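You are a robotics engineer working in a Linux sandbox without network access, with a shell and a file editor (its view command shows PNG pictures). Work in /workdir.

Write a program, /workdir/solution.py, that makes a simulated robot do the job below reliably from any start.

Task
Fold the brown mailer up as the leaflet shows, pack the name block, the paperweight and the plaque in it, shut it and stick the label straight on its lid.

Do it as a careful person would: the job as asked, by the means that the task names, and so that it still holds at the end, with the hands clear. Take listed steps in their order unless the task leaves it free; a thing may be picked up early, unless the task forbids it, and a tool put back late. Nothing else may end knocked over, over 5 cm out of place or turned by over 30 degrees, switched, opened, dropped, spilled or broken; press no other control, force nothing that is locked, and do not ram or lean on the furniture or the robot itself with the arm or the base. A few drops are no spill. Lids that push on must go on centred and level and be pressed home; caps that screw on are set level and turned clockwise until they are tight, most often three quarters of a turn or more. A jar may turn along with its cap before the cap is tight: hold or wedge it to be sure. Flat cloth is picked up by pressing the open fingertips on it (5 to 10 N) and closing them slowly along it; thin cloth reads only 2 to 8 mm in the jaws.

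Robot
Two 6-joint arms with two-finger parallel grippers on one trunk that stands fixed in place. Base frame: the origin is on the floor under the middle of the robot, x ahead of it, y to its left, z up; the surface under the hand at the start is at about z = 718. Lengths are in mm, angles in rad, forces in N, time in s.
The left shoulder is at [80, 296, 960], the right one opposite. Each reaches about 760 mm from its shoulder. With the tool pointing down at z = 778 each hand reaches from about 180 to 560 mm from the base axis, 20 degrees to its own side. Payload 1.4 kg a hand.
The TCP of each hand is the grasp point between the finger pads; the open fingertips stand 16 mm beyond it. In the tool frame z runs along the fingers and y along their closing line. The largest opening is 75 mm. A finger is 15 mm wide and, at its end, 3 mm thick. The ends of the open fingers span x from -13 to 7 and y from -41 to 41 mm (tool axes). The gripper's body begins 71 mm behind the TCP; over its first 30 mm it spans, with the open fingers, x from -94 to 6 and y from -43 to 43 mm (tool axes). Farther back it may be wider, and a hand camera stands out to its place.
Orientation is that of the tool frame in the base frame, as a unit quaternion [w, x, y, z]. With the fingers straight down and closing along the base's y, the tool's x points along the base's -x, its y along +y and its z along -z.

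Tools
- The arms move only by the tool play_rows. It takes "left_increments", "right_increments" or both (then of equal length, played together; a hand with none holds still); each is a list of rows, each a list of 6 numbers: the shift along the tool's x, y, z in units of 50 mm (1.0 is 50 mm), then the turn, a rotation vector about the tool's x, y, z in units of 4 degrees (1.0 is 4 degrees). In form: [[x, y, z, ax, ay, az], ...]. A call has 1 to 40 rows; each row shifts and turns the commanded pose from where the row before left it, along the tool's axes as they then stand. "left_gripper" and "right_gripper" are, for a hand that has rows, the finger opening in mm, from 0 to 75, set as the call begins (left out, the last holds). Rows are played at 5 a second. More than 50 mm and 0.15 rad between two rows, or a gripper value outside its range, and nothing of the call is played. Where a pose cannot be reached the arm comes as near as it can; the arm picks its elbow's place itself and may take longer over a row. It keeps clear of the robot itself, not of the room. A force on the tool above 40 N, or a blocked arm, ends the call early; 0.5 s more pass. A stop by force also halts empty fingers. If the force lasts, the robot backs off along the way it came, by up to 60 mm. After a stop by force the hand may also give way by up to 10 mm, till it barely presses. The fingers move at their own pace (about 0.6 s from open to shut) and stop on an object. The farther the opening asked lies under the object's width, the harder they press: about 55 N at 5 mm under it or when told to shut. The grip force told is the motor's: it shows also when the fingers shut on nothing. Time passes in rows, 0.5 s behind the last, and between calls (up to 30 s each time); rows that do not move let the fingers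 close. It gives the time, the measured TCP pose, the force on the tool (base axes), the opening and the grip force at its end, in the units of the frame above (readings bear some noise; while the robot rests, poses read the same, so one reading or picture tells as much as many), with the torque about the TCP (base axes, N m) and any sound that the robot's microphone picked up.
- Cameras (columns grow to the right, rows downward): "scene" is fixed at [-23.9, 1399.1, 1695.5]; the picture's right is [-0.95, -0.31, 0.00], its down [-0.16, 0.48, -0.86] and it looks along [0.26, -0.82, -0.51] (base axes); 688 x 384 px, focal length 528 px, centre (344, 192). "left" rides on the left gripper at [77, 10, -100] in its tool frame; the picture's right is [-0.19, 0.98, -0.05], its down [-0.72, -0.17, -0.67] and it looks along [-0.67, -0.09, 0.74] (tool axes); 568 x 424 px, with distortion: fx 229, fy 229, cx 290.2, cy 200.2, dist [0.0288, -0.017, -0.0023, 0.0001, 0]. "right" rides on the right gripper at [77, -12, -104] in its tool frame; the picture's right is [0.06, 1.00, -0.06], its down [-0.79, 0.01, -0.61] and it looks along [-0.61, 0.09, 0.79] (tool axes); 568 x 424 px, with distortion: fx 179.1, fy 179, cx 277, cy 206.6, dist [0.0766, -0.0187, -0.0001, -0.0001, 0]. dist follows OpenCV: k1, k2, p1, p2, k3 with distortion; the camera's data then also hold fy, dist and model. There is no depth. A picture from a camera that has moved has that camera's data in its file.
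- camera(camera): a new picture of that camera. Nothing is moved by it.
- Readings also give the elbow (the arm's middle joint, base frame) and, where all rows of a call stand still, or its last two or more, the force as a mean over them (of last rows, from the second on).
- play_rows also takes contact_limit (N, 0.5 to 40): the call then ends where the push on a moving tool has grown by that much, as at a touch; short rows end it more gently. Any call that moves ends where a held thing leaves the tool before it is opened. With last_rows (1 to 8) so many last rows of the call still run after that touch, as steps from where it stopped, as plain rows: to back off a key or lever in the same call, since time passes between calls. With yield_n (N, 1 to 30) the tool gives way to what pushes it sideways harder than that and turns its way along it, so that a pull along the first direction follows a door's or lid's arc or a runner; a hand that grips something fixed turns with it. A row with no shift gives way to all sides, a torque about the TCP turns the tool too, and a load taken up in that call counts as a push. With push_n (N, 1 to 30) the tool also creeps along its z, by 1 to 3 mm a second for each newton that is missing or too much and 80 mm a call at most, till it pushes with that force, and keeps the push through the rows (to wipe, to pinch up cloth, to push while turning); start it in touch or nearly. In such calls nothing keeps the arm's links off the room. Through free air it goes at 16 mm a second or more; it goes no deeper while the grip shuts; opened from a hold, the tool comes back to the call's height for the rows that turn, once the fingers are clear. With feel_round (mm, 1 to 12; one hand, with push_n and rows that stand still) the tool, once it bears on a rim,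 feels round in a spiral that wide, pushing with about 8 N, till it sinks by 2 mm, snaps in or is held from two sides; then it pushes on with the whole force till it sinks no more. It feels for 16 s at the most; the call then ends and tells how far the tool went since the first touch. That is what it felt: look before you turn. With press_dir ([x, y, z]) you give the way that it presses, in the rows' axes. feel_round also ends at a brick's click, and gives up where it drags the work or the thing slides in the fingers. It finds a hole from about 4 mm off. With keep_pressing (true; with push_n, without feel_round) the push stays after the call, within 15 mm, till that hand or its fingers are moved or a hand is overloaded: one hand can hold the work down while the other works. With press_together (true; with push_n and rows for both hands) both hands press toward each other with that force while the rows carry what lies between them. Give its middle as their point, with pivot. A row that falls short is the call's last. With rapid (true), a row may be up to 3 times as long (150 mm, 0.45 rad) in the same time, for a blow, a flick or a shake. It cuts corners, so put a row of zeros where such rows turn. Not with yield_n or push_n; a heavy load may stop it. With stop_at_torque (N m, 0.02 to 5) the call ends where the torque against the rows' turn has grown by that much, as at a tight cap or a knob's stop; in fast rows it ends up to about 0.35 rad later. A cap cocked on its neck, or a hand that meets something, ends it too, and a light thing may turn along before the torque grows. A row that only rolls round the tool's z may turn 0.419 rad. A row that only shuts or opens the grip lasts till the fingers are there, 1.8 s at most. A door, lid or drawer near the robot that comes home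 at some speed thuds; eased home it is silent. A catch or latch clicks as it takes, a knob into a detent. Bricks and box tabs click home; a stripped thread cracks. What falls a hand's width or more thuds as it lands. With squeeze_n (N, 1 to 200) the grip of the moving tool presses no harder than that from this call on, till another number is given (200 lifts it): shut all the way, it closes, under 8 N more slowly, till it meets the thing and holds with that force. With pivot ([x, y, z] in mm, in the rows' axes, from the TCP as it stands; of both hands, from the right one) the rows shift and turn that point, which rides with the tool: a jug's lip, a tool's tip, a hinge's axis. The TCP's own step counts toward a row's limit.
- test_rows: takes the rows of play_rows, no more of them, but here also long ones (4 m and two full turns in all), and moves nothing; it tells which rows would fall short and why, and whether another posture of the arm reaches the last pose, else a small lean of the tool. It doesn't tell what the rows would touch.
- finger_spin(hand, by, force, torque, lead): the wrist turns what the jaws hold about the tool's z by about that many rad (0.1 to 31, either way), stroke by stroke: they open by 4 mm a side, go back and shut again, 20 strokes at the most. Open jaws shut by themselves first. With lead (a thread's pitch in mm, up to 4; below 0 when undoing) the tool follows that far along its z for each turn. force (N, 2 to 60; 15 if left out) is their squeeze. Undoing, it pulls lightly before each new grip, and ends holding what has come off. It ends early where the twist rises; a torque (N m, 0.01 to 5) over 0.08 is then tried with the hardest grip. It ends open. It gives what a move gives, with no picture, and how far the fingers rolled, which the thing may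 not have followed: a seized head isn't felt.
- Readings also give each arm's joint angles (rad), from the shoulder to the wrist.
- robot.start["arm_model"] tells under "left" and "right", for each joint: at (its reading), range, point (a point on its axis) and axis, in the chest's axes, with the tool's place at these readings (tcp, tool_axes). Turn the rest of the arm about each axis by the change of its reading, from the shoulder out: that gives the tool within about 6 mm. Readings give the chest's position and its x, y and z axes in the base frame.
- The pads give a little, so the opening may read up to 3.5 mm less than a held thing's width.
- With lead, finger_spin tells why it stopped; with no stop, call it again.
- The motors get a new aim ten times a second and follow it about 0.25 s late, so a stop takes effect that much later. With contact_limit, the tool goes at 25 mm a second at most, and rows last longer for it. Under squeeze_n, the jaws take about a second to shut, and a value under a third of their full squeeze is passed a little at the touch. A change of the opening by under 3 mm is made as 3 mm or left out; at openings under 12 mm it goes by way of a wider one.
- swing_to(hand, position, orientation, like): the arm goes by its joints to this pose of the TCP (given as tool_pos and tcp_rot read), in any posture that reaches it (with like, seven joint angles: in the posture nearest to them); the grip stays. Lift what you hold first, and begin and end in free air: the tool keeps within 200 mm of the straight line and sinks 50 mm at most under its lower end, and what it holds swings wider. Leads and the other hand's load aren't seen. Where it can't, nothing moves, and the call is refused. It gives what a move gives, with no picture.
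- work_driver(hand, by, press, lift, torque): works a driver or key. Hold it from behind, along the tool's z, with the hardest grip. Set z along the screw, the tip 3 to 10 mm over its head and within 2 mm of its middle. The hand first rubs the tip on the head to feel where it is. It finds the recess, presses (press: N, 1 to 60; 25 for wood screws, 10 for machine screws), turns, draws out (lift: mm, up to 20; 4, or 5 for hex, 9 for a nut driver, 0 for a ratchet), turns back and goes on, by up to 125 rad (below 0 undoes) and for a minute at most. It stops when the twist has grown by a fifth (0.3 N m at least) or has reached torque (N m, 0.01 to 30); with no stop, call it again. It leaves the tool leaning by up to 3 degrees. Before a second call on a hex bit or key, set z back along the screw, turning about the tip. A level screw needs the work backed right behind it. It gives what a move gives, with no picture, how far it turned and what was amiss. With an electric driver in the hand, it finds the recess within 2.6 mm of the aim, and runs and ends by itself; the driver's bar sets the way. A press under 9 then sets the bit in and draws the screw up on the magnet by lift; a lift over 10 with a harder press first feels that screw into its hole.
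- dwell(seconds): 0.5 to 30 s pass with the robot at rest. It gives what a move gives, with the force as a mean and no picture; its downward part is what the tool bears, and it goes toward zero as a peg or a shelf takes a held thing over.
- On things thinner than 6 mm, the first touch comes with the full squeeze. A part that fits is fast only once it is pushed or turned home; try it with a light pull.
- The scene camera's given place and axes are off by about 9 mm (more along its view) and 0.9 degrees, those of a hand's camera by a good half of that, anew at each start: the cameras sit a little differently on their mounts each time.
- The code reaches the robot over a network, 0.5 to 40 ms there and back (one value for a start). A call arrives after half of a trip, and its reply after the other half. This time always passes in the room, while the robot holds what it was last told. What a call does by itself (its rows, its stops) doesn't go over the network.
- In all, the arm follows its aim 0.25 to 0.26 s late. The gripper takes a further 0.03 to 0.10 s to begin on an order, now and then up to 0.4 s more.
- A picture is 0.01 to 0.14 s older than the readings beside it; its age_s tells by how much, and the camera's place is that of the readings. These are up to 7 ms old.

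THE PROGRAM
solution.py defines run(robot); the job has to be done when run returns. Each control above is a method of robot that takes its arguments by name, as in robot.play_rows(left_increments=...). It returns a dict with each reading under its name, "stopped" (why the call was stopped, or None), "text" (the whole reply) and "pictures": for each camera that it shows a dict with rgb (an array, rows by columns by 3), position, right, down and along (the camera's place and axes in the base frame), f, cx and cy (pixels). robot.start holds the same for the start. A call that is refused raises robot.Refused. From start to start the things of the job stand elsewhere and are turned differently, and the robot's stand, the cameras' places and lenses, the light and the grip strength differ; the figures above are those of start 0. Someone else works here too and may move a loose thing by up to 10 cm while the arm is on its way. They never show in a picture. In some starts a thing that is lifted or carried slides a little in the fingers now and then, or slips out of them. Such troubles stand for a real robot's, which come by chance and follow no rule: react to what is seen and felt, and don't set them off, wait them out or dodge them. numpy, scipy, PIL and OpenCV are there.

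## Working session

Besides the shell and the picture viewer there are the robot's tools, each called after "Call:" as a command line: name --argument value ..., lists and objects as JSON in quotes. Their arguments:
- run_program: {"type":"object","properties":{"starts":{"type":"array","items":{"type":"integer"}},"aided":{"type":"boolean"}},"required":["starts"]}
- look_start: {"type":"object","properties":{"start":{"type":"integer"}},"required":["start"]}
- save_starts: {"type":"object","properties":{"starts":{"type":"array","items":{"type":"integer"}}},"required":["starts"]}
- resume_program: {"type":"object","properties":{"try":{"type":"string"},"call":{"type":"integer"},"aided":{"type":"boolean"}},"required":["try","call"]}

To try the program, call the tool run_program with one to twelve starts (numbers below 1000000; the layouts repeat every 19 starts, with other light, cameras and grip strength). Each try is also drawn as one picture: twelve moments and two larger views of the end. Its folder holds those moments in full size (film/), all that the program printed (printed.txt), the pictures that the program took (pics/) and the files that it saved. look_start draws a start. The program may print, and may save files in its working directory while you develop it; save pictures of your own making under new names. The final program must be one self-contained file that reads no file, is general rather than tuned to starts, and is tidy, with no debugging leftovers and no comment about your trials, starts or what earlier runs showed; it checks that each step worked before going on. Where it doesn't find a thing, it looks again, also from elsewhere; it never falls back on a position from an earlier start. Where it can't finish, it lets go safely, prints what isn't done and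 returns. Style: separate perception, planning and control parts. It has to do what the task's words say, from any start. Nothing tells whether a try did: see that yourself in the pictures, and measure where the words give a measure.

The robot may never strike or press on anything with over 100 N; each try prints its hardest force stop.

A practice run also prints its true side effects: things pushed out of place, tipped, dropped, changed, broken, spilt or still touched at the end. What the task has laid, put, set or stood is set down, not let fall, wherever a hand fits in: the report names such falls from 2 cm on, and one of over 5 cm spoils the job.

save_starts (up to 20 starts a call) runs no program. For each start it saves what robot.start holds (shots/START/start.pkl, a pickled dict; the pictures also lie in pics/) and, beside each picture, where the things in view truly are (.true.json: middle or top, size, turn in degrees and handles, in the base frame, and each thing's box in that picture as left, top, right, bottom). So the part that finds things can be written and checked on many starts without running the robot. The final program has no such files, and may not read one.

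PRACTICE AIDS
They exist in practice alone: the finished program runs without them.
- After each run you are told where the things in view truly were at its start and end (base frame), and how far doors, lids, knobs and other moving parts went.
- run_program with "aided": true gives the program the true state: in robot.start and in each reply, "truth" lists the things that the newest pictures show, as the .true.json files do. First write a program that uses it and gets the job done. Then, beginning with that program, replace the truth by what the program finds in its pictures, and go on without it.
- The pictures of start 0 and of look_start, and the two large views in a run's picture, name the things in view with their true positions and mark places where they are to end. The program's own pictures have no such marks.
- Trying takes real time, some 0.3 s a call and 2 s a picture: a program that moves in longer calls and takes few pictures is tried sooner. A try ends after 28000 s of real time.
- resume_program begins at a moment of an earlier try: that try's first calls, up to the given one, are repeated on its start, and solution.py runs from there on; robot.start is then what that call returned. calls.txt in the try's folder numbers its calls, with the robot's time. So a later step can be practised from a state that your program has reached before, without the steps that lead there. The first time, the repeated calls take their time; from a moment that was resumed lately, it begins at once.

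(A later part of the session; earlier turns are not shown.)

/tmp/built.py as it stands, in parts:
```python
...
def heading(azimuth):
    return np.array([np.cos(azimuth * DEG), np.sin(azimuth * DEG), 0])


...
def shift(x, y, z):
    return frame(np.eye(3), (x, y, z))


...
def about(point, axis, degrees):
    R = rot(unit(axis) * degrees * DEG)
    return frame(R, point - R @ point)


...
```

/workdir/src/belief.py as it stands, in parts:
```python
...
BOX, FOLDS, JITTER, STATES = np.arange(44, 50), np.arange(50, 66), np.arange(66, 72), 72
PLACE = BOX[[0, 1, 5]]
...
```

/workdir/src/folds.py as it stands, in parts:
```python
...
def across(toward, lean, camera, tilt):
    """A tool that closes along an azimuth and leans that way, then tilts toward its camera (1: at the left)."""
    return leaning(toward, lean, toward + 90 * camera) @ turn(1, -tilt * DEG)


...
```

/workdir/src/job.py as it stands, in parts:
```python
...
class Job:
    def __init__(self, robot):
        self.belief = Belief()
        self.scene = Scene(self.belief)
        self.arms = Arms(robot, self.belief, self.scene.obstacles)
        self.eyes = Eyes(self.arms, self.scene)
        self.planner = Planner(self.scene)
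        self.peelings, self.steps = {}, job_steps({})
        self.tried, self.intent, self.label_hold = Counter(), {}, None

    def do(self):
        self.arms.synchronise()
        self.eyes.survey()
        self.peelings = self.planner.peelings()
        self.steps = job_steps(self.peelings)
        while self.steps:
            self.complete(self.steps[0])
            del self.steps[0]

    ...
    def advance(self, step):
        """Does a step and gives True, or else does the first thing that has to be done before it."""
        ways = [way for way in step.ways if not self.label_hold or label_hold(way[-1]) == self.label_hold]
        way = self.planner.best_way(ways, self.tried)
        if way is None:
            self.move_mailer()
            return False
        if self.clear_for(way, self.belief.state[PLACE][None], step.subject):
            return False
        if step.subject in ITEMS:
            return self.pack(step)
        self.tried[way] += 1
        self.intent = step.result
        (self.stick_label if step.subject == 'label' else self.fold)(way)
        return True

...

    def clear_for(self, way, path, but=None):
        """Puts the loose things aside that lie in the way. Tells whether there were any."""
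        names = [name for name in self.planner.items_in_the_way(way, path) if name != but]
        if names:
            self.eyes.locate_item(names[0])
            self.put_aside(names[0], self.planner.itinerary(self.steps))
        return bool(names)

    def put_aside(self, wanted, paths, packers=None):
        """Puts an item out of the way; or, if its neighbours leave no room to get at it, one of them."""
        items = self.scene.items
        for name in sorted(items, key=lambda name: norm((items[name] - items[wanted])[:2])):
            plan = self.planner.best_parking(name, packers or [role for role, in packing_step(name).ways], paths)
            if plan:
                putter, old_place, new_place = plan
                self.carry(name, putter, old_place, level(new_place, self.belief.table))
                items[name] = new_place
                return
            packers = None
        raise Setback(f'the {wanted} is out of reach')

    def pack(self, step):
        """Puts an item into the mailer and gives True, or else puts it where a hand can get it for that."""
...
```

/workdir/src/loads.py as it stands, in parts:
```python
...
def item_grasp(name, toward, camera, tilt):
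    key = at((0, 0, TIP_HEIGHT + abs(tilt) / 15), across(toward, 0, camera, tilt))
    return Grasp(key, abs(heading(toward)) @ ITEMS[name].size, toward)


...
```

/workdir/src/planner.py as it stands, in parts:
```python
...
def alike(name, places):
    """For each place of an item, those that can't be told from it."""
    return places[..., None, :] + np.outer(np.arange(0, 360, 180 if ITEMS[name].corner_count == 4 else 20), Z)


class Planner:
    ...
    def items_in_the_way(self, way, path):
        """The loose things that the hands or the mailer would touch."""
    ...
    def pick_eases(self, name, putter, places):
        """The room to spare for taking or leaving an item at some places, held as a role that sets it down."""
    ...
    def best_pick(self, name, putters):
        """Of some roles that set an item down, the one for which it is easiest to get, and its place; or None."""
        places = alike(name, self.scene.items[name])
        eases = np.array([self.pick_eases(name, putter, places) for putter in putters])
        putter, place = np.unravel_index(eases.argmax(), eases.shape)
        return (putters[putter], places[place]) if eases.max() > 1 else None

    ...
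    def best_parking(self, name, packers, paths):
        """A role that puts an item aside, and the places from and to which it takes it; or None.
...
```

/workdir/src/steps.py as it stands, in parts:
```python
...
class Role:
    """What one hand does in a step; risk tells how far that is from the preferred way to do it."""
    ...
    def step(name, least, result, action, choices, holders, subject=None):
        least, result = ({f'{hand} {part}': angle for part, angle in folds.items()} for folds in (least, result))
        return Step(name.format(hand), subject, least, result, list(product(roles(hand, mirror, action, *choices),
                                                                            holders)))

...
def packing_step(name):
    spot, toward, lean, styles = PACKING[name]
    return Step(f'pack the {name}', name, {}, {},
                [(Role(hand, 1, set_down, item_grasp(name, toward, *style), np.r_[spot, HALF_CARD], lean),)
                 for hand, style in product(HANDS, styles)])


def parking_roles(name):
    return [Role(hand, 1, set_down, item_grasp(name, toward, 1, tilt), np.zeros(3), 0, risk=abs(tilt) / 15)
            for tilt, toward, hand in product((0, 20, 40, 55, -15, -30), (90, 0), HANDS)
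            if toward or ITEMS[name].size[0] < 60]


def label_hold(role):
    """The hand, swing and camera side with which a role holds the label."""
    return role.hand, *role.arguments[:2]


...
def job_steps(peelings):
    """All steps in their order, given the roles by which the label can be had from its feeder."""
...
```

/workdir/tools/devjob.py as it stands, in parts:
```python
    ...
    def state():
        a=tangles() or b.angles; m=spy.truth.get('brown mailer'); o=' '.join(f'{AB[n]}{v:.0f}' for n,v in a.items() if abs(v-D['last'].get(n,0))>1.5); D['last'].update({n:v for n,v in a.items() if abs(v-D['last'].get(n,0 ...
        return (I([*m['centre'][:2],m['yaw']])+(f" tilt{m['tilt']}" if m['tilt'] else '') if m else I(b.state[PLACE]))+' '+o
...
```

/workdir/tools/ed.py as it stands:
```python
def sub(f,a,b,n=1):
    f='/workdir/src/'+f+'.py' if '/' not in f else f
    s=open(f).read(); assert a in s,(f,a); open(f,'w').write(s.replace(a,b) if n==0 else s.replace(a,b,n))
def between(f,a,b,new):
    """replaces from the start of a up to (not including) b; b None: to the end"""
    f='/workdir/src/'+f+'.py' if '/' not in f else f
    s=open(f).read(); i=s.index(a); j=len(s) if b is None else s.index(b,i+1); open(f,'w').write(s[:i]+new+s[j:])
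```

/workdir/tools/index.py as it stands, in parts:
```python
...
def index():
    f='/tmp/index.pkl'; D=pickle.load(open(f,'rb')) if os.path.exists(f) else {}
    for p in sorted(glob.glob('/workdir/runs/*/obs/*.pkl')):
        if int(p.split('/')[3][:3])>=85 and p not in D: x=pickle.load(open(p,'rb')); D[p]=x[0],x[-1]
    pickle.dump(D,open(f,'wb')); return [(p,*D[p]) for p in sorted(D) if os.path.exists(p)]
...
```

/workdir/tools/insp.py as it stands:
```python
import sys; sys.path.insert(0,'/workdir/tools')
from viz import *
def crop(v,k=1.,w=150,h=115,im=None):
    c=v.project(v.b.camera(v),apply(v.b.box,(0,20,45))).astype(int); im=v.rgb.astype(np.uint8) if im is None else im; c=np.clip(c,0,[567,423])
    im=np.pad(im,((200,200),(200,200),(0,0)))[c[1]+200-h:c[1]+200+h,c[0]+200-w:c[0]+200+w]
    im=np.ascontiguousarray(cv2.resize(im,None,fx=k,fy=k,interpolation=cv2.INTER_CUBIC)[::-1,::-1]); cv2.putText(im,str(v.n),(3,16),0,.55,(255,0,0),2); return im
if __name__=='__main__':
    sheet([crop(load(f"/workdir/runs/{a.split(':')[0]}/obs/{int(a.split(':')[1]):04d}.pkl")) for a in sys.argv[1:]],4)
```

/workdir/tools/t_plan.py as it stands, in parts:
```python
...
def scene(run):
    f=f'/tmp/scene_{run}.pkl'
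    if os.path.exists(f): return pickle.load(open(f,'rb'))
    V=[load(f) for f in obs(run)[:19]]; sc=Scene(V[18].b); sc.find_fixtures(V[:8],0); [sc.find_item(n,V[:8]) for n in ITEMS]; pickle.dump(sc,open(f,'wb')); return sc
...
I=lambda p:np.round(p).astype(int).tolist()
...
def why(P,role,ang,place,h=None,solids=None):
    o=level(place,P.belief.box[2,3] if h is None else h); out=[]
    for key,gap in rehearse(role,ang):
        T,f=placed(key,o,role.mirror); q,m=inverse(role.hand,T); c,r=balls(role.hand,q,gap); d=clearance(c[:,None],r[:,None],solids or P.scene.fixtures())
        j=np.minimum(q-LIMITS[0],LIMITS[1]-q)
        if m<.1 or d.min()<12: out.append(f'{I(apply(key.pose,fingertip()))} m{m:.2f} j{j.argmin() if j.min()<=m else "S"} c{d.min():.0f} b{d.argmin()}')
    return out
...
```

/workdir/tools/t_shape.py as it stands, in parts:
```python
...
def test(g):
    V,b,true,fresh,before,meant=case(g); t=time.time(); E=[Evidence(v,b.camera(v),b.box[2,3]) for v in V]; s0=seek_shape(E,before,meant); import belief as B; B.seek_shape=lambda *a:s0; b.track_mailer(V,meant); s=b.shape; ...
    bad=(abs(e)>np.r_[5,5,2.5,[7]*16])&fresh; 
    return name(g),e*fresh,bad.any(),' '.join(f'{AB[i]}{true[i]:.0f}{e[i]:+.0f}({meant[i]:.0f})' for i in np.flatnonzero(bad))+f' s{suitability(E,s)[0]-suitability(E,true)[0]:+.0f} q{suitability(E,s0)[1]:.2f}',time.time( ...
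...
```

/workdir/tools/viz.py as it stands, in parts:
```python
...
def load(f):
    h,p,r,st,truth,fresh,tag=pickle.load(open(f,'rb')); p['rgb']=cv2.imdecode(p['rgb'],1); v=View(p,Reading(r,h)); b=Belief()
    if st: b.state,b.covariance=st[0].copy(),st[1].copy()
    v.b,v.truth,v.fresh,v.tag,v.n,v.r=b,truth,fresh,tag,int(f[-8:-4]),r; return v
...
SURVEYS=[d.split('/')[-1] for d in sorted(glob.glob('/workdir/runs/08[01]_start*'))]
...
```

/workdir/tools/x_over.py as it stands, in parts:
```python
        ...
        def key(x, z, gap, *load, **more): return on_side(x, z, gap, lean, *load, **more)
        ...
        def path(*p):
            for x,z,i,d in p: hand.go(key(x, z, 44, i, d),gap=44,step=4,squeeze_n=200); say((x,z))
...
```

View /workdir/v/a.png

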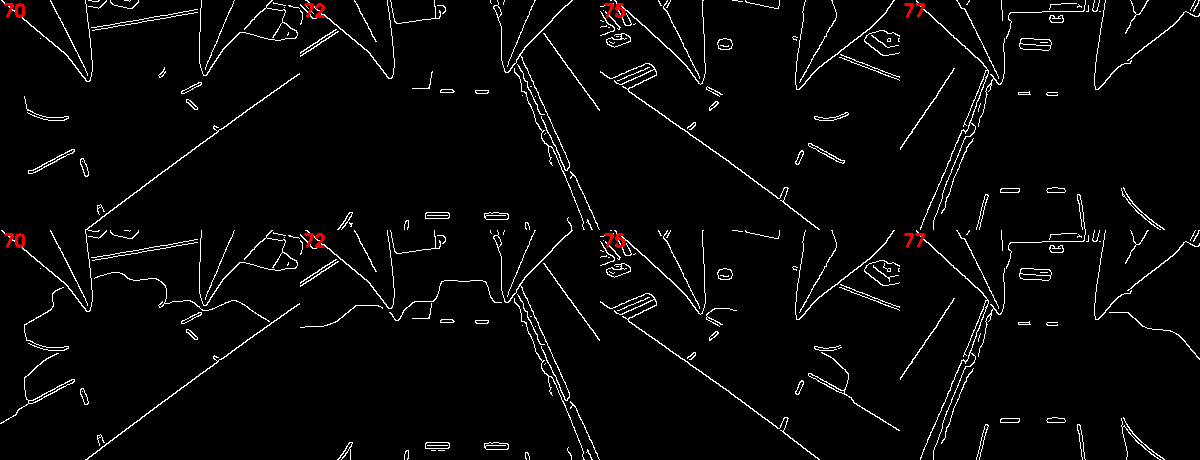

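```bash
cd /workdir && export OMP_NUM_THREADS=1; sed -i 's/b.track_mailer(V,meant);/b.track_mailer(V,meant,9);/' tools/t_shape.py; cat tools/index.py | head -20; time python tools/t_shape.py 2 108 | tail -12
```

```text
import sys,pickle,glob,os
"""(file, hand, tag) of all saved observations from run 085 on"""
def index():
    f='/tmp/index.pkl'; D=pickle.load(open(f,'rb')) if os.path.exists(f) else {}
    for p in sorted(glob.glob('/workdir/runs/*/obs/*.pkl')):
        if int(p.split('/')[3][:3])>=85 and p not in D: x=pickle.load(open(p,'rb')); D[p]=x[0],x[-1]
    pickle.dump(D,open(f,'wb')); return [(p,*D[p]) for p in sorted(D) if os.path.exists(p)]
if __name__=='__main__':
    from collections import Counter
    print(Counter(t[8:] for p,h,t in index() if t.startswith('inspect')))
    for r in sys.argv[1:]: print(r,' '.join(f"{int(p[-8:-4])}{h[0]}:{''.join(w[0] for w in t.split()[1:])}" for p,h,t in index() if r in p and t.startswith('inspect')))
108_60:836 rt79+11(90) ri100-10(90) lt81+9(90) li98-8(90) s+4 q0.87
108_61:460 lo32+8(38) lt12-12(-0) s-3 q0.83
108_62:429 rt11-11(0) lt7-7(0) s+8 q0.83
108_62:526 rt81+9(90) ri98-8(90) lt81+9(90) li98-8(90) s+6 q0.79
108_62:592 rt81+9(90) ri98-8(90) lt81+9(90) li98-8(90) s+5 q0.80
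108_62:659 rt81+9(90) ri98-8(90) lt81+9(90) li98-8(90) s+8 q0.79
108_62:716 rt81+9(90) ri98-8(90) lt81+9(90) li98-8(90) s+6 q0.80
108_62:784 rt81+9(90) ri98-8(90) lt81+9(90) li98-8(90) s-0 q0.80
108_62:842 rt81+9(90) ri98-8(90) lt81+9(90) li98-8(90) s-48 q0.64
65 bad 25 time 2.323170544550969 x1.8 y1.8 yaw0.8 f1.5 b0.9 l1.6 t1.1 rfe2.7 rbe1.2 rw0.7 ro0.6 rt11.2 ri10.3 lfe1.1 lbe3.4 lw0.6 lo1.7 lt9.3 li8.0
before filter x1.9 y2.2 yaw0.9 f2.0 b1.5 l2.0 t1.2 rfe2.4 rbe1.7 rw0.6 ro1.1 rt11.2 ri10.3 lfe1.5 lbe1.7 lw0.6 lo2.3 lt9.3 li8.0
q [30.8 39.1 64.1 78. ]
real	1m18.653s
user	2m31.992s
sys	0m2.442s
```

```bash
cd /workdir && export OMP_NUM_THREADS=1; python - <<'E'
import sys; sys.path.insert(0,'tools')
from ed import *
between('shape','    least = max(12','    course =','''    brightness, strength = smooth[..., 1], np.hypot(dx, dy)
    levels = np.percentile(brightness, range(5, 100, 15))
    grain = np.interp(brightness, levels, [np.median(strength[abs(brightness - level) < 6]) for level in levels])
    edges = cv2.Canny(*((slope * 12 / np.maximum(grain, 4)).astype(np.int16) for slope in (dx, dy)), 36, 72,
                      L2gradient=True) > 0
''')
E
time python tools/t_shape.py 2 108 | tail -12
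```

```text
108_61:460 lo32+8(38) lt12-12(-0) s-4 q0.73
108_62:200 rfe-22-7(-28) s+2 q0.80
108_62:429 rt11-11(0) lt7-7(0) s+7 q0.76
108_62:526 rt81+9(90) ri98-8(90) lt81+9(90) li98-8(90) s+6 q0.72
108_62:592 rt81+9(90) ri98-8(90) lt81+9(90) li98-8(90) s+4 q0.73
108_62:659 rt81+9(90) ri98-8(90) lt81+9(90) li98-8(90) s+6 q0.71
108_62:716 rt81+9(90) ri98-8(90) lt81+9(90) li98-8(90) s+5 q0.78
108_62:784 rt81+9(90) ri98-8(90) lt81+9(90) li98-8(90) s-1 q0.75
108_62:842 rt81+9(90) ri98-8(90) lt81+9(90) li98-8(90) s-53 q0.61
65 bad 26 time 2.4258000373840334 x1.8 y1.8 yaw0.8 f1.5 b0.8 l1.7 t1.1 rfe3.1 rbe1.2 rw0.7 ro0.6 rt11.2 ri10.2 lfe1.1 lbe3.6 lw0.6 lo1.7 lt9.3 li8.0
before filter x2.0 y1.9 yaw0.8 f1.5 b1.2 l1.6 t1.2 rfe2.3 rbe1.7 rw0.7 ro0.7 rt11.2 ri10.2 lfe1.6 lbe1.8 lw0.6 lo2.3 lt9.3 li8.0
q [64.8 65.9 67.6 74.4]
real	1m22.231s
user	2m38.284s
sys	0m2.704s
```

```bash
cd /workdir && export OMP_NUM_THREADS=1; python - <<'E'
import sys; sys.path.insert(0,'tools')
from ed import *
between('shape','    grain = np.interp','    course =','''    grains = np.minimum.accumulate([np.median(strength[abs(brightness - level) < 6]) for level in levels])
    gain = 12 / np.interp(brightness, levels, grains).clip(4)
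    edges = cv2.Canny((gain * dx).astype(np.int16), (gain * dy).astype(np.int16), 36, 72, L2gradient=True) > 0
''')
sub('shape','for level in levels])','for grey in greys])'); sub('shape','brightness - level','brightness - grey'); sub('shape','levels','greys',0)
E
sed -i 's/np.r_\[5,5,2.5,\[7\]\*16\]/np.r_[5,5,2.5,[13 if n[-3:] in("top","ner") else 7 for n in HINGES]]/' tools/t_shape.py; python tools/t_shape.py 2 108 | tail -12; ls runs | grep -c . ; df -h /workdir | tail -1; (python tools/t_plan.py 0 > /tmp/p0.txt 2>&1 &  python tools/t_plan.py 1 > /tmp/p1.txt 2>&1; wait) & sleep 450; cat /tmp/p0.txt /tmp/p1.txt
```

```text
108_58:552 rt40+14(90) ri70-14(90) s+21 q0.85
108_59:446 ro30+9(38) rt18-18(-0) s+23 q0.80
108_59:544 lo22+9(39) lt14-14(0) s+23 q0.80
108_59:1068 rw134-35(99) s+8 q0.85
108_60:354 ro32+7(38) s+13 q0.88
108_61:460 lo32+8(38) s-2 q0.85
65 bad 6 time 2.4327611189622145 x1.8 y1.7 yaw0.8 f1.5 b0.8 l1.7 t1.1 rfe2.9 rbe1.2 rw0.7 ro0.6 rt11.2 ri10.2 lfe1.1 lbe3.6 lw0.6 lo1.7 lt9.3 li8.0
before filter x1.9 y2.2 yaw0.9 f1.6 b1.5 l2.1 t1.2 rfe2.3 rbe1.7 rw0.8 ro1.4 rt11.2 ri10.2 lfe1.5 lbe2.0 lw0.6 lo2.3 lt9.3 li8.0
q [58.8 70.2 77.  81.6]
182
/dev/vda        252G  4.8G   77G   6% /
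Traceback (most recent call last):
  File "/workdir/tools/t_plan.py", line 39, in <module>
    paths=P.itinerary(S[i:]); nn,h,part=P.best_handle(paths[0],Counter()); h=handles(b.angles)[nn]
                                        ~~~~~~~~~~~~~^^^^^^^^^^^^^^^^^^^^
TypeError: Planner.best_handle() missing 1 required positional argument: 'busy'
Traceback (most recent call last):
  File "/workdir/tools/t_plan.py", line 39, in <module>
    paths=P.itinerary(S[i:]); nn,h,part=P.best_handle(paths[0],Counter()); h=handles(b.angles)[nn]
                                        ~~~~~~~~~~~~~^^^^^^^^^^^^^^^^^^^^
TypeError: Planner.best_handle() missing 1 required positional argument: 'busy'
```

```bash
cd /workdir && export OMP_NUM_THREADS=1; sed -i 's/P.best_handle(paths\[0\],Counter())/P.best_handle(paths[0],Counter(),{})/' tools/t_plan.py; python tools/t_plan.py 0 > /tmp/p0.txt 2>&1 &  python tools/t_plan.py 1 > /tmp/p1.txt 2>&1; wait; cat /tmp/p0.txt /tmp/p1.txt
```

```text
Still running in the background as job /tmp/bash_jobs.1000/f7da4bfc9e9b (pid 16436).
```

```bash
cat /tmp/p0.txt /tmp/p1.txt; cd /workdir; cat src/loads.py
```

```text
start38 peel12 pa |0:[400,60,-180] |3:[420,120,-100] |16:[380,-60,-80] L(0,1,42) 137
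start39 peel4 pl pa |0:[360,80,-30] |3:[420,40,-90] |16:[380,-80,-80] L(0,-1,42) 133
start42 peel12 |0:[400,100,-10] s1 pa na |3:[460,260,-100] |5:[400,100,-100] |16:[360,-40,-80] L(0,-1,42) 111
start44 peel3 (nam blocked) na pl pa |0:[355,115,-147] |0:[380,160,-180] |3:[435,65,-103] |16:[380,-60,-80] L(0,-1,42) 166
start41 peel5 na |3:[420,120,-90] re pl |16:[420,20,-70] L(0,-1,42) 83
start40 peel4 pa |1:[340,160,-10] |2:[340,300,-20] |3:[420,280,-90] |5:[380,240,-100] |7:[440,300,-110] |8:[480,140,-80] |14:[460,120,-90] |16:[480,100,-60] L(0,-1,52) 81
start43 peel8 |1:[400,100,-180] pa |3:[440,40,-100] re (pla blocked) !!unreachable 125
start47 peel2 na pl pa |1:[420,-60,0] |3:[440,60,-100] re na |16:[380,-80,-80] L(20,-1,42) 127
start50 peel5 |2:[500,80,230] pl pa |5:[420,120,260] |16:[440,80,290] L(0,-1,42) 84
from folds import *

# ======================================================================================================
# Control: what a hand does with an item or the label, in that thing's frame or the mailer's
# ======================================================================================================

Grasp = namedtuple('Grasp', 'key width toward')
TIP_HEIGHT = 3
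LABEL_SPOT = np.array([20, 0, 54.5])


def item_grasp(name, toward, camera, tilt):
    key = at((0, 0, TIP_HEIGHT + abs(tilt) / 15), across(toward, 0, camera, tilt))
    return Grasp(key, abs(heading(toward)) @ ITEMS[name].size, toward)


def pick_up(hand, grasp):
    touching = raised(grasp.key, -TIP_HEIGHT)
    hand.reach(raised(grasp.key, 50), min(grasp.width + 28, 75))
    hand.look()
    hand.go(raised(grasp.key, 24))
    hand.look()
    touch(hand, touching, 6)
    hand.expect(hand.miss()[2] < 9, 'a finger came down on something')
    hand.go(touching, grasp.key)
    hand.grip(200, 12, grasp.width + 8)
    hand.go(raised(grasp.key, 25), step=12)


def set_down(hand, grasp, spot, lean):
    """With a lean, the item comes down on one edge and tips flat as the fingers open."""
    edge = spot + grasp.width / 2 * heading(grasp.toward)
    key = Key(about(edge, heading(grasp.toward + 90), lean) @ shift(*spot) @ grasp.key.pose)
    above = Key(shift(*(64 * Z + lean * heading(grasp.toward) if spot[2] else 25 * Z)) @ key.pose)
    hand.reach(above)
    hand.go(raised(key, 16), step=15)
    touch(hand, key, 4)
    hand.expect(norm(hand.miss()) < 22, 'the thing does not go down')
    hand.go(key)
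    hand.expect(hand.holds(), 'the thing has slipped from the fingers')
    hand.release(grasp.width + 12)
    hand.go(above)


def label_key(y, z, slope, swing, camera):
    """A key at the label's near end, with a finger above it and one below."""
    return at((0, y, z), turn(0, -slope * DEG) @ turn(2, swing * DEG) @ axes(Y, camera * X))


def peel_label(hand, swing, camera, slope):
    key = label_key(-27, -2, slope, swing, camera)
    before = Key(shift(26 * np.tan(swing * DEG), -26, 5) @ key.pose)
    hand.reach(raised(before, 30), 22)
    hand.look()
    hand.go(before, key, step=10, hold=1)
    hand.grip(200, -2, 3)
    hand.go(*(label_key(y, z, slope + z / 6, swing, camera) for y, z in ((-32, 8), (-39, 20), (-44, 40), (-44, 80))),
            step=6)


def on_lid(key):
    return Key(shift(*LABEL_SPOT) @ key.pose)


def lay_label(hand, swing, camera, slope):
    """Sets the label's far end on the lid, and lowers its near end in an arc about that."""
    arc = [on_lid(label_key(39 - 67 * np.cos(angle), 67 * np.sin(angle), slope, swing, camera))
           for angle in np.linspace(slope + 3, 5, 6) * DEG]
    hand.reach(raised(arc[0], 22))
    hand.look()
    hand.go(*arc, step=6, hold=1)


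def let_label_go(hand, swing, camera, slope):
    first, *others = (on_lid(label_key(y, z, slope, swing, camera))
                      for y, z in ((-25, 12), (-32, 12), (-46, 15), (-55, 18), (-62, 30)))
    hand.go(first, gap=12, hold=3)
    hand.go(*others, step=4)


def press_label(hand, R):
    pin(hand, LABEL_SPOT + 22 * Y, R, 7)


def smooth_label(hand, R):
    hand.reach(at(LABEL_SPOT + 30 * Z, R), 0)
    hand.look()
    for x, y in ((0, 0), (-8, 14), (-18, 30), (18, 30), (8, -14), (18, -30), (-18, -30)):
        key = at(LABEL_SPOT + [x, y, 0], R)
        touch(hand, key, 7)
        hand.go(key, raised(key, 12))
```

```bash
cd /workdir; cat src/planner.py; sleep 420; tail -n +6 /tmp/p0.txt; tail -n +5 /tmp/p1.txt
```

```text
from steps import *

# ======================================================================================================
# Planning: where the mailer has to lie for each step, and how it gets there
# ======================================================================================================

PLACES = grid(np.arange(220, 561, 20), np.arange(-260, 321, 20), np.arange(-180, 180, 10))
PLACE_STEP, PLACE_UNITS = PLACES[1, 1, 1] - PLACES[0, 0, 0], np.array([1, 1, 200 * DEG])
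NEIGHBOURS = grid(*[(-1, 0, 1)] * 3)
STRIDES = norm(NEIGHBOURS * PLACE_STEP * PLACE_UNITS)
LID_ACTIONS = fold_back, bend_wing, crimp_wing, bend_tuck, shut_lid
AMPLE, MOVE_COST, NEVER = 20, 200, 1e6


class Ghost:
    """Stands in for a hand, and only notes where an action would take it."""

    def __init__(self, angles):
        self.angles, self.track, self.gap = angles, [], 0

    def reach(self, key, gap=None):
        self.go(key, gap=gap)

    def go(self, *keys, gap=None, **_):
        self.gap = self.gap if gap is None else gap
        self.track += [(key, self.gap) for key in keys]

    def grip(self, *_):
        self.gap = 0

    def miss(self):
        return np.zeros(3)

    def __getattr__(self, _):
        return lambda *_: None


def rehearse(role, angles):
    """The keys of a role that differ enough to need a check each, with the fingers' gap; the last one first."""
    ghost = Ghost(angles if role.mirror > 0 else swap_sides(angles))
    role.act(ghost)
    traits = np.array([np.r_[apply(key.pose, [fingertip(), -WRIST_TO_TCP]).ravel(), 4 * key.force, gap]
                       for key, gap in ghost.track])
    chosen = [len(traits) - 1]
    while (distance := norm(traits[:, None] - traits[chosen]).min(1)).max() > 35:
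        chosen.append(distance.argmax())
    return [ghost.track[i] for i in chosen]


def open_lid(angles):
    """The lid with its flaps as solids in the mailer's frame, while it stands up."""
    if angles.get('back', 0) < 60 or angles['lid'] > 60:
        return []
    return [panel for name, panel in zip(NAMES, panel_solids(np.eye(4), angles)) if hangs_on(name, 'lid')]


def nearest_cell(place):
    offsets = PLACES - place
    offsets[..., 2] = wrap(offsets[..., 2])
    return np.unravel_index(norm(offsets * PLACE_UNITS).argmin(), PLACES.shape[:3])


def descend(start, cost, toll):
    """The path of places along which the cost falls most steeply."""
    cell, moves = nearest_cell(start), NEIGHBOURS.reshape(-1, 3).astype(int)
    path = [np.r_[PLACES[cell][:2], start[2] + wrap(PLACES[cell][2] - start[2])]]
    while True:
        around = (cell + moves) % cost.shape
        onward = (cost + toll)[tuple(around.T)] + STRIDES.ravel()
        if onward.min() > cost[cell] + .01:
            break
        cell = tuple(around[onward.argmin()])
        path.append(path[-1] + moves[onward.argmin()] * PLACE_STEP)
    path = np.array([start, *path[1:-1], path[-1]])
    path[1:-1] = (path[:-2] + path[1:-1] + path[2:]) / 3
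    return resample(path, norm(np.diff(path, axis=0) * PLACE_UNITS), 12)


def alike(name, places):
    """For each place of an item, those that can't be told from it."""
    return places[..., None, :] + np.outer(np.arange(0, 360, 180 if ITEMS[name].corner_count == 4 else 20), Z)


class Planner:
    def __init__(self, scene):
        self.scene, self.belief = scene, scene.belief
        self.known_maps = {}

    def role_ease(self, role, angles, origins, solids=None):
        """The room to spare (mm; below 0: impossible) for a role at many origins, and its postures there."""
        ease, postures, orders = np.full(len(origins), float(AMPLE)), [], []
        for key, gap in rehearse(role, angles):
            live, (q, asked) = ease > 0, np.zeros((2, len(origins), 6))
            T, force = placed(key, origins[live], role.mirror)
            q[live], margin = inverse(role.hand, T)
            asked[live] = loaded(role.hand, q[live], force) - self.belief.joint_errors(role.hand)
            margin = np.minimum(margin, np.minimum(asked - LIMITS[0], LIMITS[1] - asked)[live].min(-1) - .03)
            tips = apply(T, [fingertip()])[:, 0]
            borne = np.where(tips[:, 2] < self.belief.table + 5, self.scene.over_table(tips) - 8 - gap / 2, AMPLE)
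            ease[live] = np.min([ease[live], 150 * margin, borne], 0)
            postures.append((q, gap))
            orders.append(asked)
        lid = [] if role.action in LID_ACTIONS else open_lid(angles)
        for (q, gap), asked in zip(postures, orders):
            live = ease > 0
            centres, radii = balls(role.hand, q[live], gap)
            above = (centres[..., 2] - radii)[:, 2 * len(FINGER_BALLS):].min(-1) - self.belief.table
            ease[live] = np.min([ease[live], clearance(centres, radii, solids or self.scene.fixtures()) - 5, 3 * above,
                                 clearance(*balls(role.hand, asked[live], gap), TRUNK) - 6,
                                 clearance(apply(np.linalg.inv(origins[live]), centres), radii, lid) + 10], 0)
        return ease, postures

    def way_eases(self, ways, angles, origins, enough=np.inf):
        """The room to spare for each way (one role, or a worker and a holder) at each origin."""
        known = {role: self.role_ease(role, angles, origins) for role in {role for way in ways for role in way}}
        eases = np.array([np.min([known[role][0] for role in way], 0) for way in ways])
        served = np.zeros(len(origins), bool)
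        for ease, (worker, *holders) in zip(eases, ways):
            ease[served] = 0
            for holder, (q, gap) in product(holders, known[worker][1]):
                live, (held, held_gap) = ease > 0, known[holder][1][0]
                if live.any():
                    distance = apart(balls(worker.hand, q[live], gap), balls(holder.hand, held[live], held_gap))
                    ease[live] = np.minimum(ease[live], 3 * distance)
            served |= ease > enough
        return eases

    def best_way(self, ways, tried):
        """The easiest way as things stand now, or None; ways that have been tried count for less."""
        eases = self.way_eases(ways, self.belief.angles, self.belief.box[None])[:, 0]
        merit = np.where(eases > 0, np.minimum(eases, 6 + eases / 10) - [risk_of(way) + 2 * tried[way] for way in ways], -NEVER)
        return ways[merit.argmax()] if eases.max() > 0 else None

    def mailer_rim(self, places, angles):
        points = folded(panel_frames(np.eye(4), angles), EDGE_PANEL, EDGE_POINT)[EDGE_BEYOND < 0]
        return apply(level(places, self.belief.box[2, 3]), points[::4])

    def maps(self, step, angles):
        """For all places: the mailer's distance from fixtures and from falling, and the step's least risk."""
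        if step.name not in self.known_maps:
            boxes = level(PLACES, self.belief.box[2, 3])
            room = np.minimum(clearance(self.mailer_rim(PLACES, angles), 0, self.scene.fixtures()),
                              self.scene.over_table(apply(boxes, corners(np.array([150, 90, 0])))).min(-1))
            ways, risk = sorted(step.ways, key=risk_of), np.full(room.shape, NEVER)
            eases = self.way_eases(ways, angles, boxes[room > 10], 6).T
            risks = [risk_of(way) for way in ways] + 8 * (6 - eases).clip(0)
            risk[room > 10] = np.where(eases > 1, risks, NEVER).min(1)
            self.known_maps[step.name] = room, risk
        return self.known_maps[step.name]

    def itinerary(self, steps):
        """Paths for the mailer: one to a place that suits the first step, then those that later steps need."""
        angles, stages = self.belief.angles, []
        self.known_maps.pop(steps[0].name, None)
        for step in steps:
            stages.append((*self.maps(step, angles), MOVE_COST * (5 if angles['lid'] > 60 else 1)))
            angles = {**angles, **step.result}
        if stages[0][1].min() == NEVER:
            raise Setback(f'there is no room to {steps[0].name}')
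        rim_points = self.mailer_rim(PLACES, self.belief.angles)
        crowding = sum(clearance(rim_points, 0, [item]) < 15 for item in self.scene.item_solids())
        ahead, tables = np.zeros(PLACES.shape[:3]), []
        for room, risk, move_cost in reversed(stages):
            doubt = 1 - ndimage.uniform_filter((risk < 12) * 1., 3, mode=('constant', 'constant', 'wrap'))
            there = ahead + 20 * risk + 300 * doubt + 2 * np.clip(35 - room, 0, None)
            toll = 25 * crowding + 10 * np.clip(20 - room, 0, None) + 1
            toll[[0, -1]] = toll[:, [0, -1]] = NEVER
            via = there
            for _ in range(40):
                via = np.minimum(via, ndimage.grey_erosion(via + toll, structure=-STRIDES, mode='wrap'))
            ahead = np.minimum(there, via + move_cost) - there.min()
            tables.insert(0, (via, toll, there > via + move_cost))
        place, paths = self.belief.state[PLACE], []
        for cost, toll, worth_moving in tables:
            if not paths or worth_moving[nearest_cell(place)]:
                paths.append(descend(place, cost, toll))
                place = paths[-1][-1]
        return paths

    def best_handle(self, path, tried, busy):
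        """The number and role of the hold that gets the mailer farthest along a path, and that part of it."""
        boxes, angles = level(path, self.belief.box[2, 3]), self.belief.angles
        options = []
        for number, handle in enumerate(handles(angles)):
            ease = self.role_ease(handle.role, angles, boxes)[0]
            count = np.r_[ease > 3, False].argmin()
            if count > 1 and handle.role.hand not in busy:
                tips = placed(rehearse(handle.role, angles)[0][0], boxes[:count], handle.role.mirror).pose[:, :3, 3]
                twist = handle.drag * abs(np.diff(path[:count, 2])) * DEG
                grip = np.minimum(1, (norm(np.diff(tips, axis=0)) + 1) / (twist + 1)).sum()
                options.append((grip * .6 ** tried[number] + ease[:count].min() / AMPLE, number, handle, count))
        if not options:
            raise Setback('neither hand can move the mailer')
        _, number, handle, count = max(options, key=lambda option: option[0])
        return number, handle.role, path[:count]

    def items_in_the_way(self, way, path):
        """The loose things that the hands or the mailer would touch."""
        angles, boxes = self.belief.angles, level(path, self.belief.box[2, 3])
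        swept = [balls(role.hand, q, gap) for role in way for q, gap in self.role_ease(role, angles, boxes)[1]]
        names = []
        for name, item in zip(self.scene.items, self.scene.item_solids()):
            distances = clearance(self.mailer_rim(path, angles), 0, [item])
            if distances.min() < min(distances[0] - 5, 8) or min(clearance(*arm, [item]).min() for arm in swept) < 5:
                names.append(name)
        return names

    def pick_eases(self, name, putter, places):
        """The room to spare for taking or leaving an item at some places, held as a role that sets it down."""
        solids = (self.scene.fixtures() + self.scene.item_solids(but=name)
                  + [panel for panel in panel_solids(self.belief.box, self.belief.angles)
                     if panel[0][2, 3] > self.belief.table + 8])
        origins = level(places.reshape(-1, 3), self.belief.table)
        picker = Role(putter.hand, 1, pick_up, putter.arguments[0])
        return self.role_ease(picker, {}, origins, solids)[0].reshape(places.shape[:-1])

    def best_pick(self, name, putters):
        """Of some roles that set an item down, the one for which it is easiest to get, and its place; or None."""
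        places = alike(name, self.scene.items[name])
        eases = np.array([self.pick_eases(name, putter, places) for putter in putters])
        putter, place = np.unravel_index(eases.argmax(), eases.shape)
        return (putters[putter], places[place]) if eases.max() > 1 else None

    def distance_from_mailer(self, spots, places):
        shadow = folded(panel_frames(np.eye(4), self.belief.angles), FACE_PANEL, FACE_POINT)[::3]
        return spatial.KDTree(apply(level(places, 0), shadow)[..., :2].reshape(-1, 2)).query(spots[:, :2])[0]

    def best_parking(self, name, packers, paths):
        """A role that puts an item aside, and the places from and to which it takes it; or None.

        The new place is clear of the first path; if it can be, also of the others, and handy for a packer."""
        spots = self.scene.spots(25)
        spots = np.c_[spots, np.full(len(spots), self.belief.table + 10)]
        others = self.scene.fixtures() + self.scene.item_solids(but=name)
        spots = spots[np.min([self.scene.over_table(spots), clearance(spots[:, None], 0, others),
                              self.distance_from_mailer(spots, paths[0])], 0) > 55]
        places = spots[:, None] * [1, 1, 0] + np.outer(np.arange(0, 360, 20), Z)
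        starts = alike(name, self.scene.items[name])
        handy = np.max([self.pick_eases(name, packer, places) for packer in packers], 0).clip(0, 12)
        handy = np.max([np.roll(handy, round(yaw / 20), 1) for yaw in (starts - starts[0])[:, 2]], 0)
        merit = (self.distance_from_mailer(spots, np.vstack(paths))[:, None].clip(0, 170) + 6 * handy
                 + clearance(spots[:, None], 0, others)[:, None].clip(0, 120) / 2
                 - norm((places - starts[0])[..., :2]) / 10)
        options = []
        for putter in parking_roles(name):
            taking = self.pick_eases(name, putter, starts)
            if taking.max() > 1 and (leaving := self.pick_eases(name, putter, places)).max(initial=0) > 6:
                worth = np.where(leaving > 6, merit + 2 * leaving, -NEVER) + 5 * taking.max() - 10 * putter.risk
                options.append((worth.max(), putter, starts[taking.argmax()], places.reshape(-1, 3)[worth.argmax()]))
        return max(options, key=lambda option: option[0])[1:] if options else None

    def peelings(self):
        """For each hand, swing and camera side that allow it, the role that takes the label off its feeder."""
        origin, solids = self.scene.label_frame[None], self.scene.fixtures(False)
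        eases = {role: self.role_ease(role, {}, origin, solids)[0][0] for hand in HANDS
                 for role in roles(hand, 1, peel_label, (0, 20, -20, 35, 45), (1, -1), (27, 17, 37, 47, 55))}
        enough = np.clip(max(eases.values()) - 2, 0, 8)
        return {label_hold(role): role for role in reversed(eases) if eases[role] > enough}
start51 peel8 (nam blocked) !!unreachable 87
start54 peel9 na pl |1:[420,-20,-10] |3:[440,20,-100] |16:[380,-100,-80] L(0,1,42) 138
start46 peel9 pl |3:[420,120,260] |16:[360,-80,280] L(0,1,42) 83
start50 peel5 |2:[500,80,230] pl pa |5:[420,120,260] |16:[440,80,290] L(0,-1,42) 84
start52 peel3 |1:[400,40,-180] na pl |3:[420,100,-100] s8 pa |16:[380,-20,-70] L(0,-1,42) 131
start56 peel12 |1:[400,-60,-10] s1 pl |3:[440,140,-90] re pa |16:[380,-80,-80] L(0,-1,42) 151
```

```bash
cd /workdir; export OMP_NUM_THREADS=1; cat > /tmp/a.py <<'E'
import sys; sys.path.insert(0,'/workdir/tools')
from t_plan import *
i0,i1=[pickle.load(open(f'/tmp/ims{k}.pkl','rb')) for k in (0,1)]
R=SURVEYS+['082_start46']; ims=dict(zip(R[0::2],i0))|dict(zip(R[1::2],i1))
cv2.imwrite('/workdir/v/a.png',cv2.resize(np.hstack([ims[r] for r in R if r[-2:] in('43','51')]),None,fx=1.5,fy=1.5))
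for r in R:
    if r[-2:] in('43','51'):
        sc=scene(r); P=Planner(sc); print(r,I(sc.belief.state[PLACE]),{n:I(p) for n,p in sc.items.items()},I(sc.feeder))
        for n in sc.items:
            e=[(P.pick_eases(n,p,alike(n,sc.items[n])).max(),p) for p in parking_roles(n)]
            print(n,[int(x) for x,p in e])
E
python /tmp/a.py
```

```text
081_start43 [429, 31, -129] {'name block': [557, 253, 162], 'plaque': [664, 194, 30], 'paperweight': [456, 258, 9]} [504, -354, -87]
name block [-20, -273, 20, -272, 10, -224, -43, -195, -98, -239, -129, -215]
plaque [-64, -288, -71, -352, -63, -288, -70, -352, 12, -158, -5, -340, -43, -86, -43, -342, -47, -188, -24, -343, -47, -137, -18, -342]
paperweight [20, -145, 20, -145, 20, -143, 20, -143, 20, -31, 20, -30, -23, -4, -21, -7, 15, -84, 16, -86, 19, -58, 17, -54]
081_start51 [312, 128, -135] {'name block': [203, 335, 66], 'plaque': [264, 445, 126], 'paperweight': [371, 378, -3]} [388, -190, -93]
name block [-11, -131, -38, -99, -47, -49, -45, -45, -8, -130, -5, -131]
plaque [20, -303, 5, -291, 20, -302, -25, -290, 8, -219, -44, -186, -37, -167, -26, -124, 20, -243, 20, -214, 20, -195, 20, -152]
paperweight [20, -234, 20, -234, 20, -234, 20, -233, 20, -110, 20, -109, -3, -41, -7, -39, 20, -139, 20, -146, 20, -90, 20, -110]
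```

View /workdir/v/a.png

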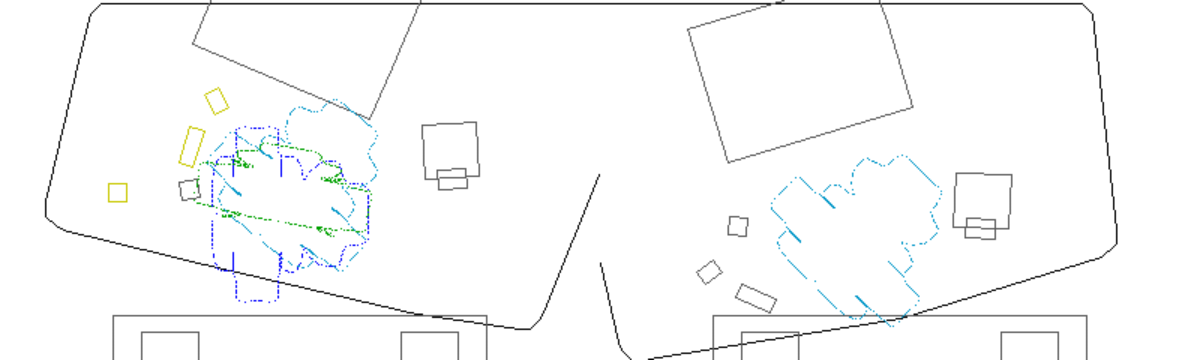

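```bash
cd /workdir; export OMP_NUM_THREADS=1; grep -n "ITEMS = " -A4 src/things.py; cat > /tmp/a.py <<'E'
import sys; sys.path.insert(0,'/workdir/tools')
from t_plan import *
def role(name,toward,tilt,off,lean):
    g=item_grasp(name,toward,1,tilt); k=Key(about(g.width/2*heading(toward)*np.sign(lean),heading(toward+90),lean)@shift(off,0,0)@g.key.pose)
    return Role('left',1,set_down,g._replace(key=k),np.zeros(3),0)
sc=scene('081_start51'); P=Planner(sc); n='name block'
for off in(0,30,-30):
  for lean in (0,15,-15):
    print(off,lean,[I(P.pick_eases(n,role(n,90,t,off,lean),alike(n,sc.items[n]))) for t in(20,0,-15,-30)])
for pl in alike(n,sc.items[n]):
  for off in(0,30,-30): print(off,why(P,Role('left',1,pick_up,role(n,90,-15,off,0).arguments[0]),{},pl,sc.belief.table))
sc=scene('081_start43'); P=Planner(sc); n='plaque'; b=sc.belief
print(P.best_parking(n,[r for r, in packing_step(n).ways],[b.state[PLACE][None]])[1:])
for s in job_steps({})[:11]:
    for k,a in s.result.items(): b.state[FOLDS[HINGES.index(k)]]=a
b.state[PLACE]=440,40,-100; del sc.items['name block'],sc.items['paperweight']
for toward in (90,0):
  for lean in (0,15,-15): print(toward,lean,[I(P.pick_eases(n,role(n,toward,t,0,lean),alike(n,sc.items[n]))) for t in(65,55,47,40,30,20,-30)])
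E
python /tmp/a.py; python - <<'E'
import json,glob
for s in range(19):
    o=''
    for st in (s,s+19):
        T={}
        for f in glob.glob(f'/workdir/shots/{st}/pics/*.true.json'):
            d=json.load(open(f)); d=d if isinstance(d,list) else d.get('things',d)
            for t in d: T[t['name']]=t
        o+=' '.join(f"{n[:3]}({T[n]['centre'][0]:.0f},{T[n]['centre'][1]:.0f})" for n in('name block','plaque','paperweight') if n in T)+' | '
    print(s,o)
E
```

```text
61:ITEMS = {'name block': Item(np.array([86, 34, 18.]), 4, is_brown),
62-         'plaque': Item(np.array([50, 34, 16.]), 4, is_blue),
63-         'paperweight': Item(np.array([42, 42, 16.]), 20, is_gold)}
64-LABEL_SIZE, FEEDER_HEIGHT = np.array([60, 80, 0.]), 75
65-FEEDER_PATTERN = [(is_bright, grid([-20, 20], [-2, 14, 30], [FEEDER_HEIGHT])),
0 0 [[-39, -51], [-11, -41], [-8, -53], [-6, -61]]
0 15 [[-14, -18], [-32, -17], [-19, -32], [-6, -45]]
0 -15 [[-16, -100], [2, -19], [2, -27], [-4, -12]]
30 0 [[-27, -28], [-4, -41], [4, -61], [-10, -67]]
30 15 [[-3, 0], [-20, -29], [-7, -44], [-16, -57]]
30 -15 [[-4, -76], [14, -20], [9, -19], [-13, -70]]
-30 0 [[-46, -69], [-19, -19], [-8, -41], [-14, -49]]
-30 15 [[-19, -34], [-44, -5], [-31, -19], [-19, -33]]
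-30 -15 [[-28, -116], [-9, -56], [-4, -27], [-9, -26]]
0 ['[0, 0, 29] m0.52 j2 c9 b15', '[0, 0, 1] m0.51 j2 c-3 b4', '[0, 0, 54] m0.55 j2 c-3 b4', '[0, 0, 28] m0.52 j2 c-3 b4']
30 ['[30, 0, 1] m0.62 j2 c9 b4', '[30, 0, 54] m0.66 j2 c9 b4', '[30, 0, 28] m0.63 j2 c9 b4']
-30 ['[-30, 0, 29] m0.42 j2 c-3 b15', '[-30, 0, 1] m0.40 j2 c-16 b4', '[-30, 0, 54] m0.44 j2 c-16 b4', '[-30, 0, 28] m0.42 j2 c-16 b4']
0 ['[0, 0, 29] m0.07 j2 c-48 b16', '[0, 0, 1] m0.04 j2 c-48 b16', '[0, 0, 54] m0.11 j2 c-49 b13', '[0, 0, 28] m0.06 j2 c-48 b16']
30 ['[30, 0, 29] m0.10 j2 c-56 b16', '[30, 0, 1] m0.08 j2 c-59 b16', '[30, 0, 54] m0.14 j2 c-49 b13', '[30, 0, 28] m0.10 j2 c-57 b16']
-30 ['[-30, 0, 29] m0.06 j2 c-36 b16', '[-30, 0, 1] m0.04 j2 c-36 b16', '[-30, 0, 54] m0.11 j2 c-42 b13', '[-30, 0, 28] m0.06 j2 c-42 b13']
(array([664., 194.,  30.]), array([625., 375., 320.]))
90 0 [[-40, -390], [-12, -341], [-5, -299], [-7, -262], [-22, -209], [-63, -157], [-309, -48]]
90 15 [[-21, -425], [-10, -384], [-11, -349], [-16, -316], [-20, -268], [-14, -220], [-268, -48]]
90 -15 [[-32, -360], [-14, -304], [-14, -258], [-38, -217], [-81, -159], [-126, -104], [-357, -43]]
0 0 [[-35, -360], [-43, -314], [11, -275], [-6, -242], [-36, -195], [-71, -150], [-282, -18]]
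0 15 [[-15, -322], [-20, -268], [-48, -224], [-72, -185], [-108, -133], [-146, -85], [-339, -16]]
0 -15 [[-15, -402], [-25, -366], [20, -335], [20, -307], [20, -266], [-6, -225], [-230, -48]]
0 nam(280,279) pla(595,267) pap(506,215) | nam(280,279) pla(595,267) pap(506,215) | 
1 nam(263,327) pla(355,290) pap(461,191) | nam(263,327) pla(355,290) pap(461,191) | 
2 nam(196,552) pla(305,564) pap(304,385) | nam(196,552) pla(305,564) pap(304,385) | 
3 nam(375,213) pla(504,346) pap(597,316) | nam(375,213) pla(504,346) pap(597,316) | 
4 nam(283,359) pla(638,377) pap(490,408) | nam(283,359) pla(638,377) pap(490,408) | 
5 nam(550,258) pla(660,200) pap(452,266) | nam(550,259) pla(659,201) pap(452,266) | 
6 nam(233,241) pla(366,205) pap(455,175) | nam(233,241) pla(366,205) pap(455,175) | 
7 nam(310,250) pla(484,423) pap(392,348) | nam(310,250) pla(484,423) pap(392,348) | 
8 nam(267,302) pla(478,274) pap(361,422) | nam(267,302) pla(478,274) pap(361,422) | 
9 nam(319,81) pla(508,-57) pap(553,-99) | nam(319,81) pla(508,-57) pap(553,-99) | 
10 nam(330,171) pla(451,144) pap(588,-34) | nam(330,171) pla(451,144) pap(588,-34) | 
11 nam(281,161) pla(645,91) pap(530,44) | nam(281,161) pla(645,91) pap(530,44) | 
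12 nam(329,469) pla(491,343) pap(412,360) | nam(329,469) pla(491,343) pap(412,360) | 
13 nam(207,340) pla(269,448) pap(376,382) | nam(207,340) pla(269,448) pap(376,382) | 
14 nam(585,172) pla(430,281) pap(419,371) | nam(585,172) pla(430,281) pap(419,371) | 
15 nam(279,285) pla(454,275) pap(367,245) | nam(279,285) pla(454,275) pap(367,245) | 
16 nam(513,178) pla(483,74) pap(637,142) | nam(513,178) pla(483,74) pap(637,142) | 
17 nam(403,373) pla(351,282) pap(505,316) | nam(403,373) pla(351,282) pap(505,316) | 
18 nam(236,461) pla(437,247) pap(545,282) | nam(236,460) pla(437,247) pap(545,282) | 
```

```bash
cd /workdir; export OMP_NUM_THREADS=1; python - <<'E'
import sys; sys.path.insert(0,'tools')
from ed import *
between('loads','def item_grasp','def pick_up','''def item_grasp(name, toward, camera, tilt, end=0, lean=0):
    """A grasp in the middle of an item, or near one of its ends (1 or -1)."""
    width, length = (abs(heading(azimuth)) @ ITEMS[name].size for azimuth in (toward, toward + 90))
    point = end * (length / 2 - 10) * heading(toward + 90) + (TIP_HEIGHT + abs(tilt) / 15 + abs(lean) / 2) * Z
    return Grasp(at(point, across(toward, lean, camera, tilt)), width, toward)


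''')
between('steps','def parking_roles','def label_hold','''def packers_of(name):
    return [role for role, in packing_step(name).ways]


def parking_roles(name):
    """The roles that can put an item aside, from the surest on."""
    towards = (90, 0) if ITEMS[name].size[0] < 60 else [90]
    ends = (0, 1, -1) if ITEMS[name].corner_count == 4 else [0]
    return sorted((Role(hand, 1, set_down, item_grasp(name, toward, 1, tilt, end, lean), np.zeros(3), 0,
                        risk=abs(tilt) / 15 + 5 * abs(end) + abs(lean))
                   for hand, toward, tilt, end, lean in product(
                       HANDS, towards, (0, 20, 32, 40, 47, 55, -12, -28), ends, (0, 10, -10))),
                  key=lambda role: role.risk)


''')
sub('planner','''places.reshape(-1, 3)[worth.argmax()]))
''','''places.reshape(-1, 3)[worth.argmax()]))
            if len(options) == 8:
                break
''')
sub('job','packers or [role for role, in packing_step(name).ways]','packers or packers_of(name)')
between('job','    def clear_for','        if names:','''    def clear_for(self, way, path):
        """Moves a loose thing that lies in the way, or awkwardly. Tells whether there was one."""
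        names = self.planner.items_in_the_way(way, path) or self.awkward and [self.awkward.pop()]
''')
sub('job','''        if self.clear_for(way, self.belief.state[PLACE][None], step.subject):
            return False
        if step.subject in ITEMS:
            return self.pack(step)
''','''        if step.subject in ITEMS:
            return self.pack(step)
        if self.clear_for(way, self.belief.state[PLACE][None]):
            return False
''')
sub('job','''        self.steps = job_steps(self.peelings)
        while''','''        self.steps = job_steps(self.peelings)
        self.awkward = [name for name in ITEMS if self.planner.best_pick(name, packers_of(name)) is None]
        while''')
sub('job','self.peelings, self.steps = {}, job_steps({})','self.peelings, self.steps, self.awkward = {}, job_steps({}), []')
sub('job','''                items[name] = new_place
''','''                items[name], self.awkward = new_place, [other for other in self.awkward if other != name]
''')
E
cat > /tmp/a.py <<'E'
import sys; sys.path.insert(0,'/workdir/tools')
from t_plan import *
for r in SURVEYS+['082_start46']:
    sc=scene(r); P=Planner(sc); o=r[-2:]
    for n in sc.items:
        if P.best_pick(n,packers_of(n)) is None:
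            t=time.time(); k=P.best_parking(n,packers_of(n),[sc.belief.state[PLACE][None]])
            o+=f" {n[:3]}{I(sc.items[n])}"+(f"r{k[0].risk:.1f} e{P.pick_eases(n,k[0],k[1][None])[0]:.0f}>{I(k[2])} {time.time()-t:.0f}s" if k else 'NONE')
    print(o)
E
python /tmp/a.py; cp tools/full.py solution.py; cat solution.py
```

```text
38
41
39
40
42
43 pla[664, 194, 30]r3.1 e17>[625, 375, 320] 2s
44 nam[224, 239, -3]r5.8 e11>[275, 350, 40] 3s
47
48
50
51 nam[203, 335, 66]r5.8 e2>[150, 550, 0] 3s pla[264, 445, 126]r0.0 e20>[275, 500, 0] 2s
52
54
56
46
import sys; sys.path.insert(0,'/workdir/tools')
from devjob import main
def run(robot): main(robot,most=3)
```

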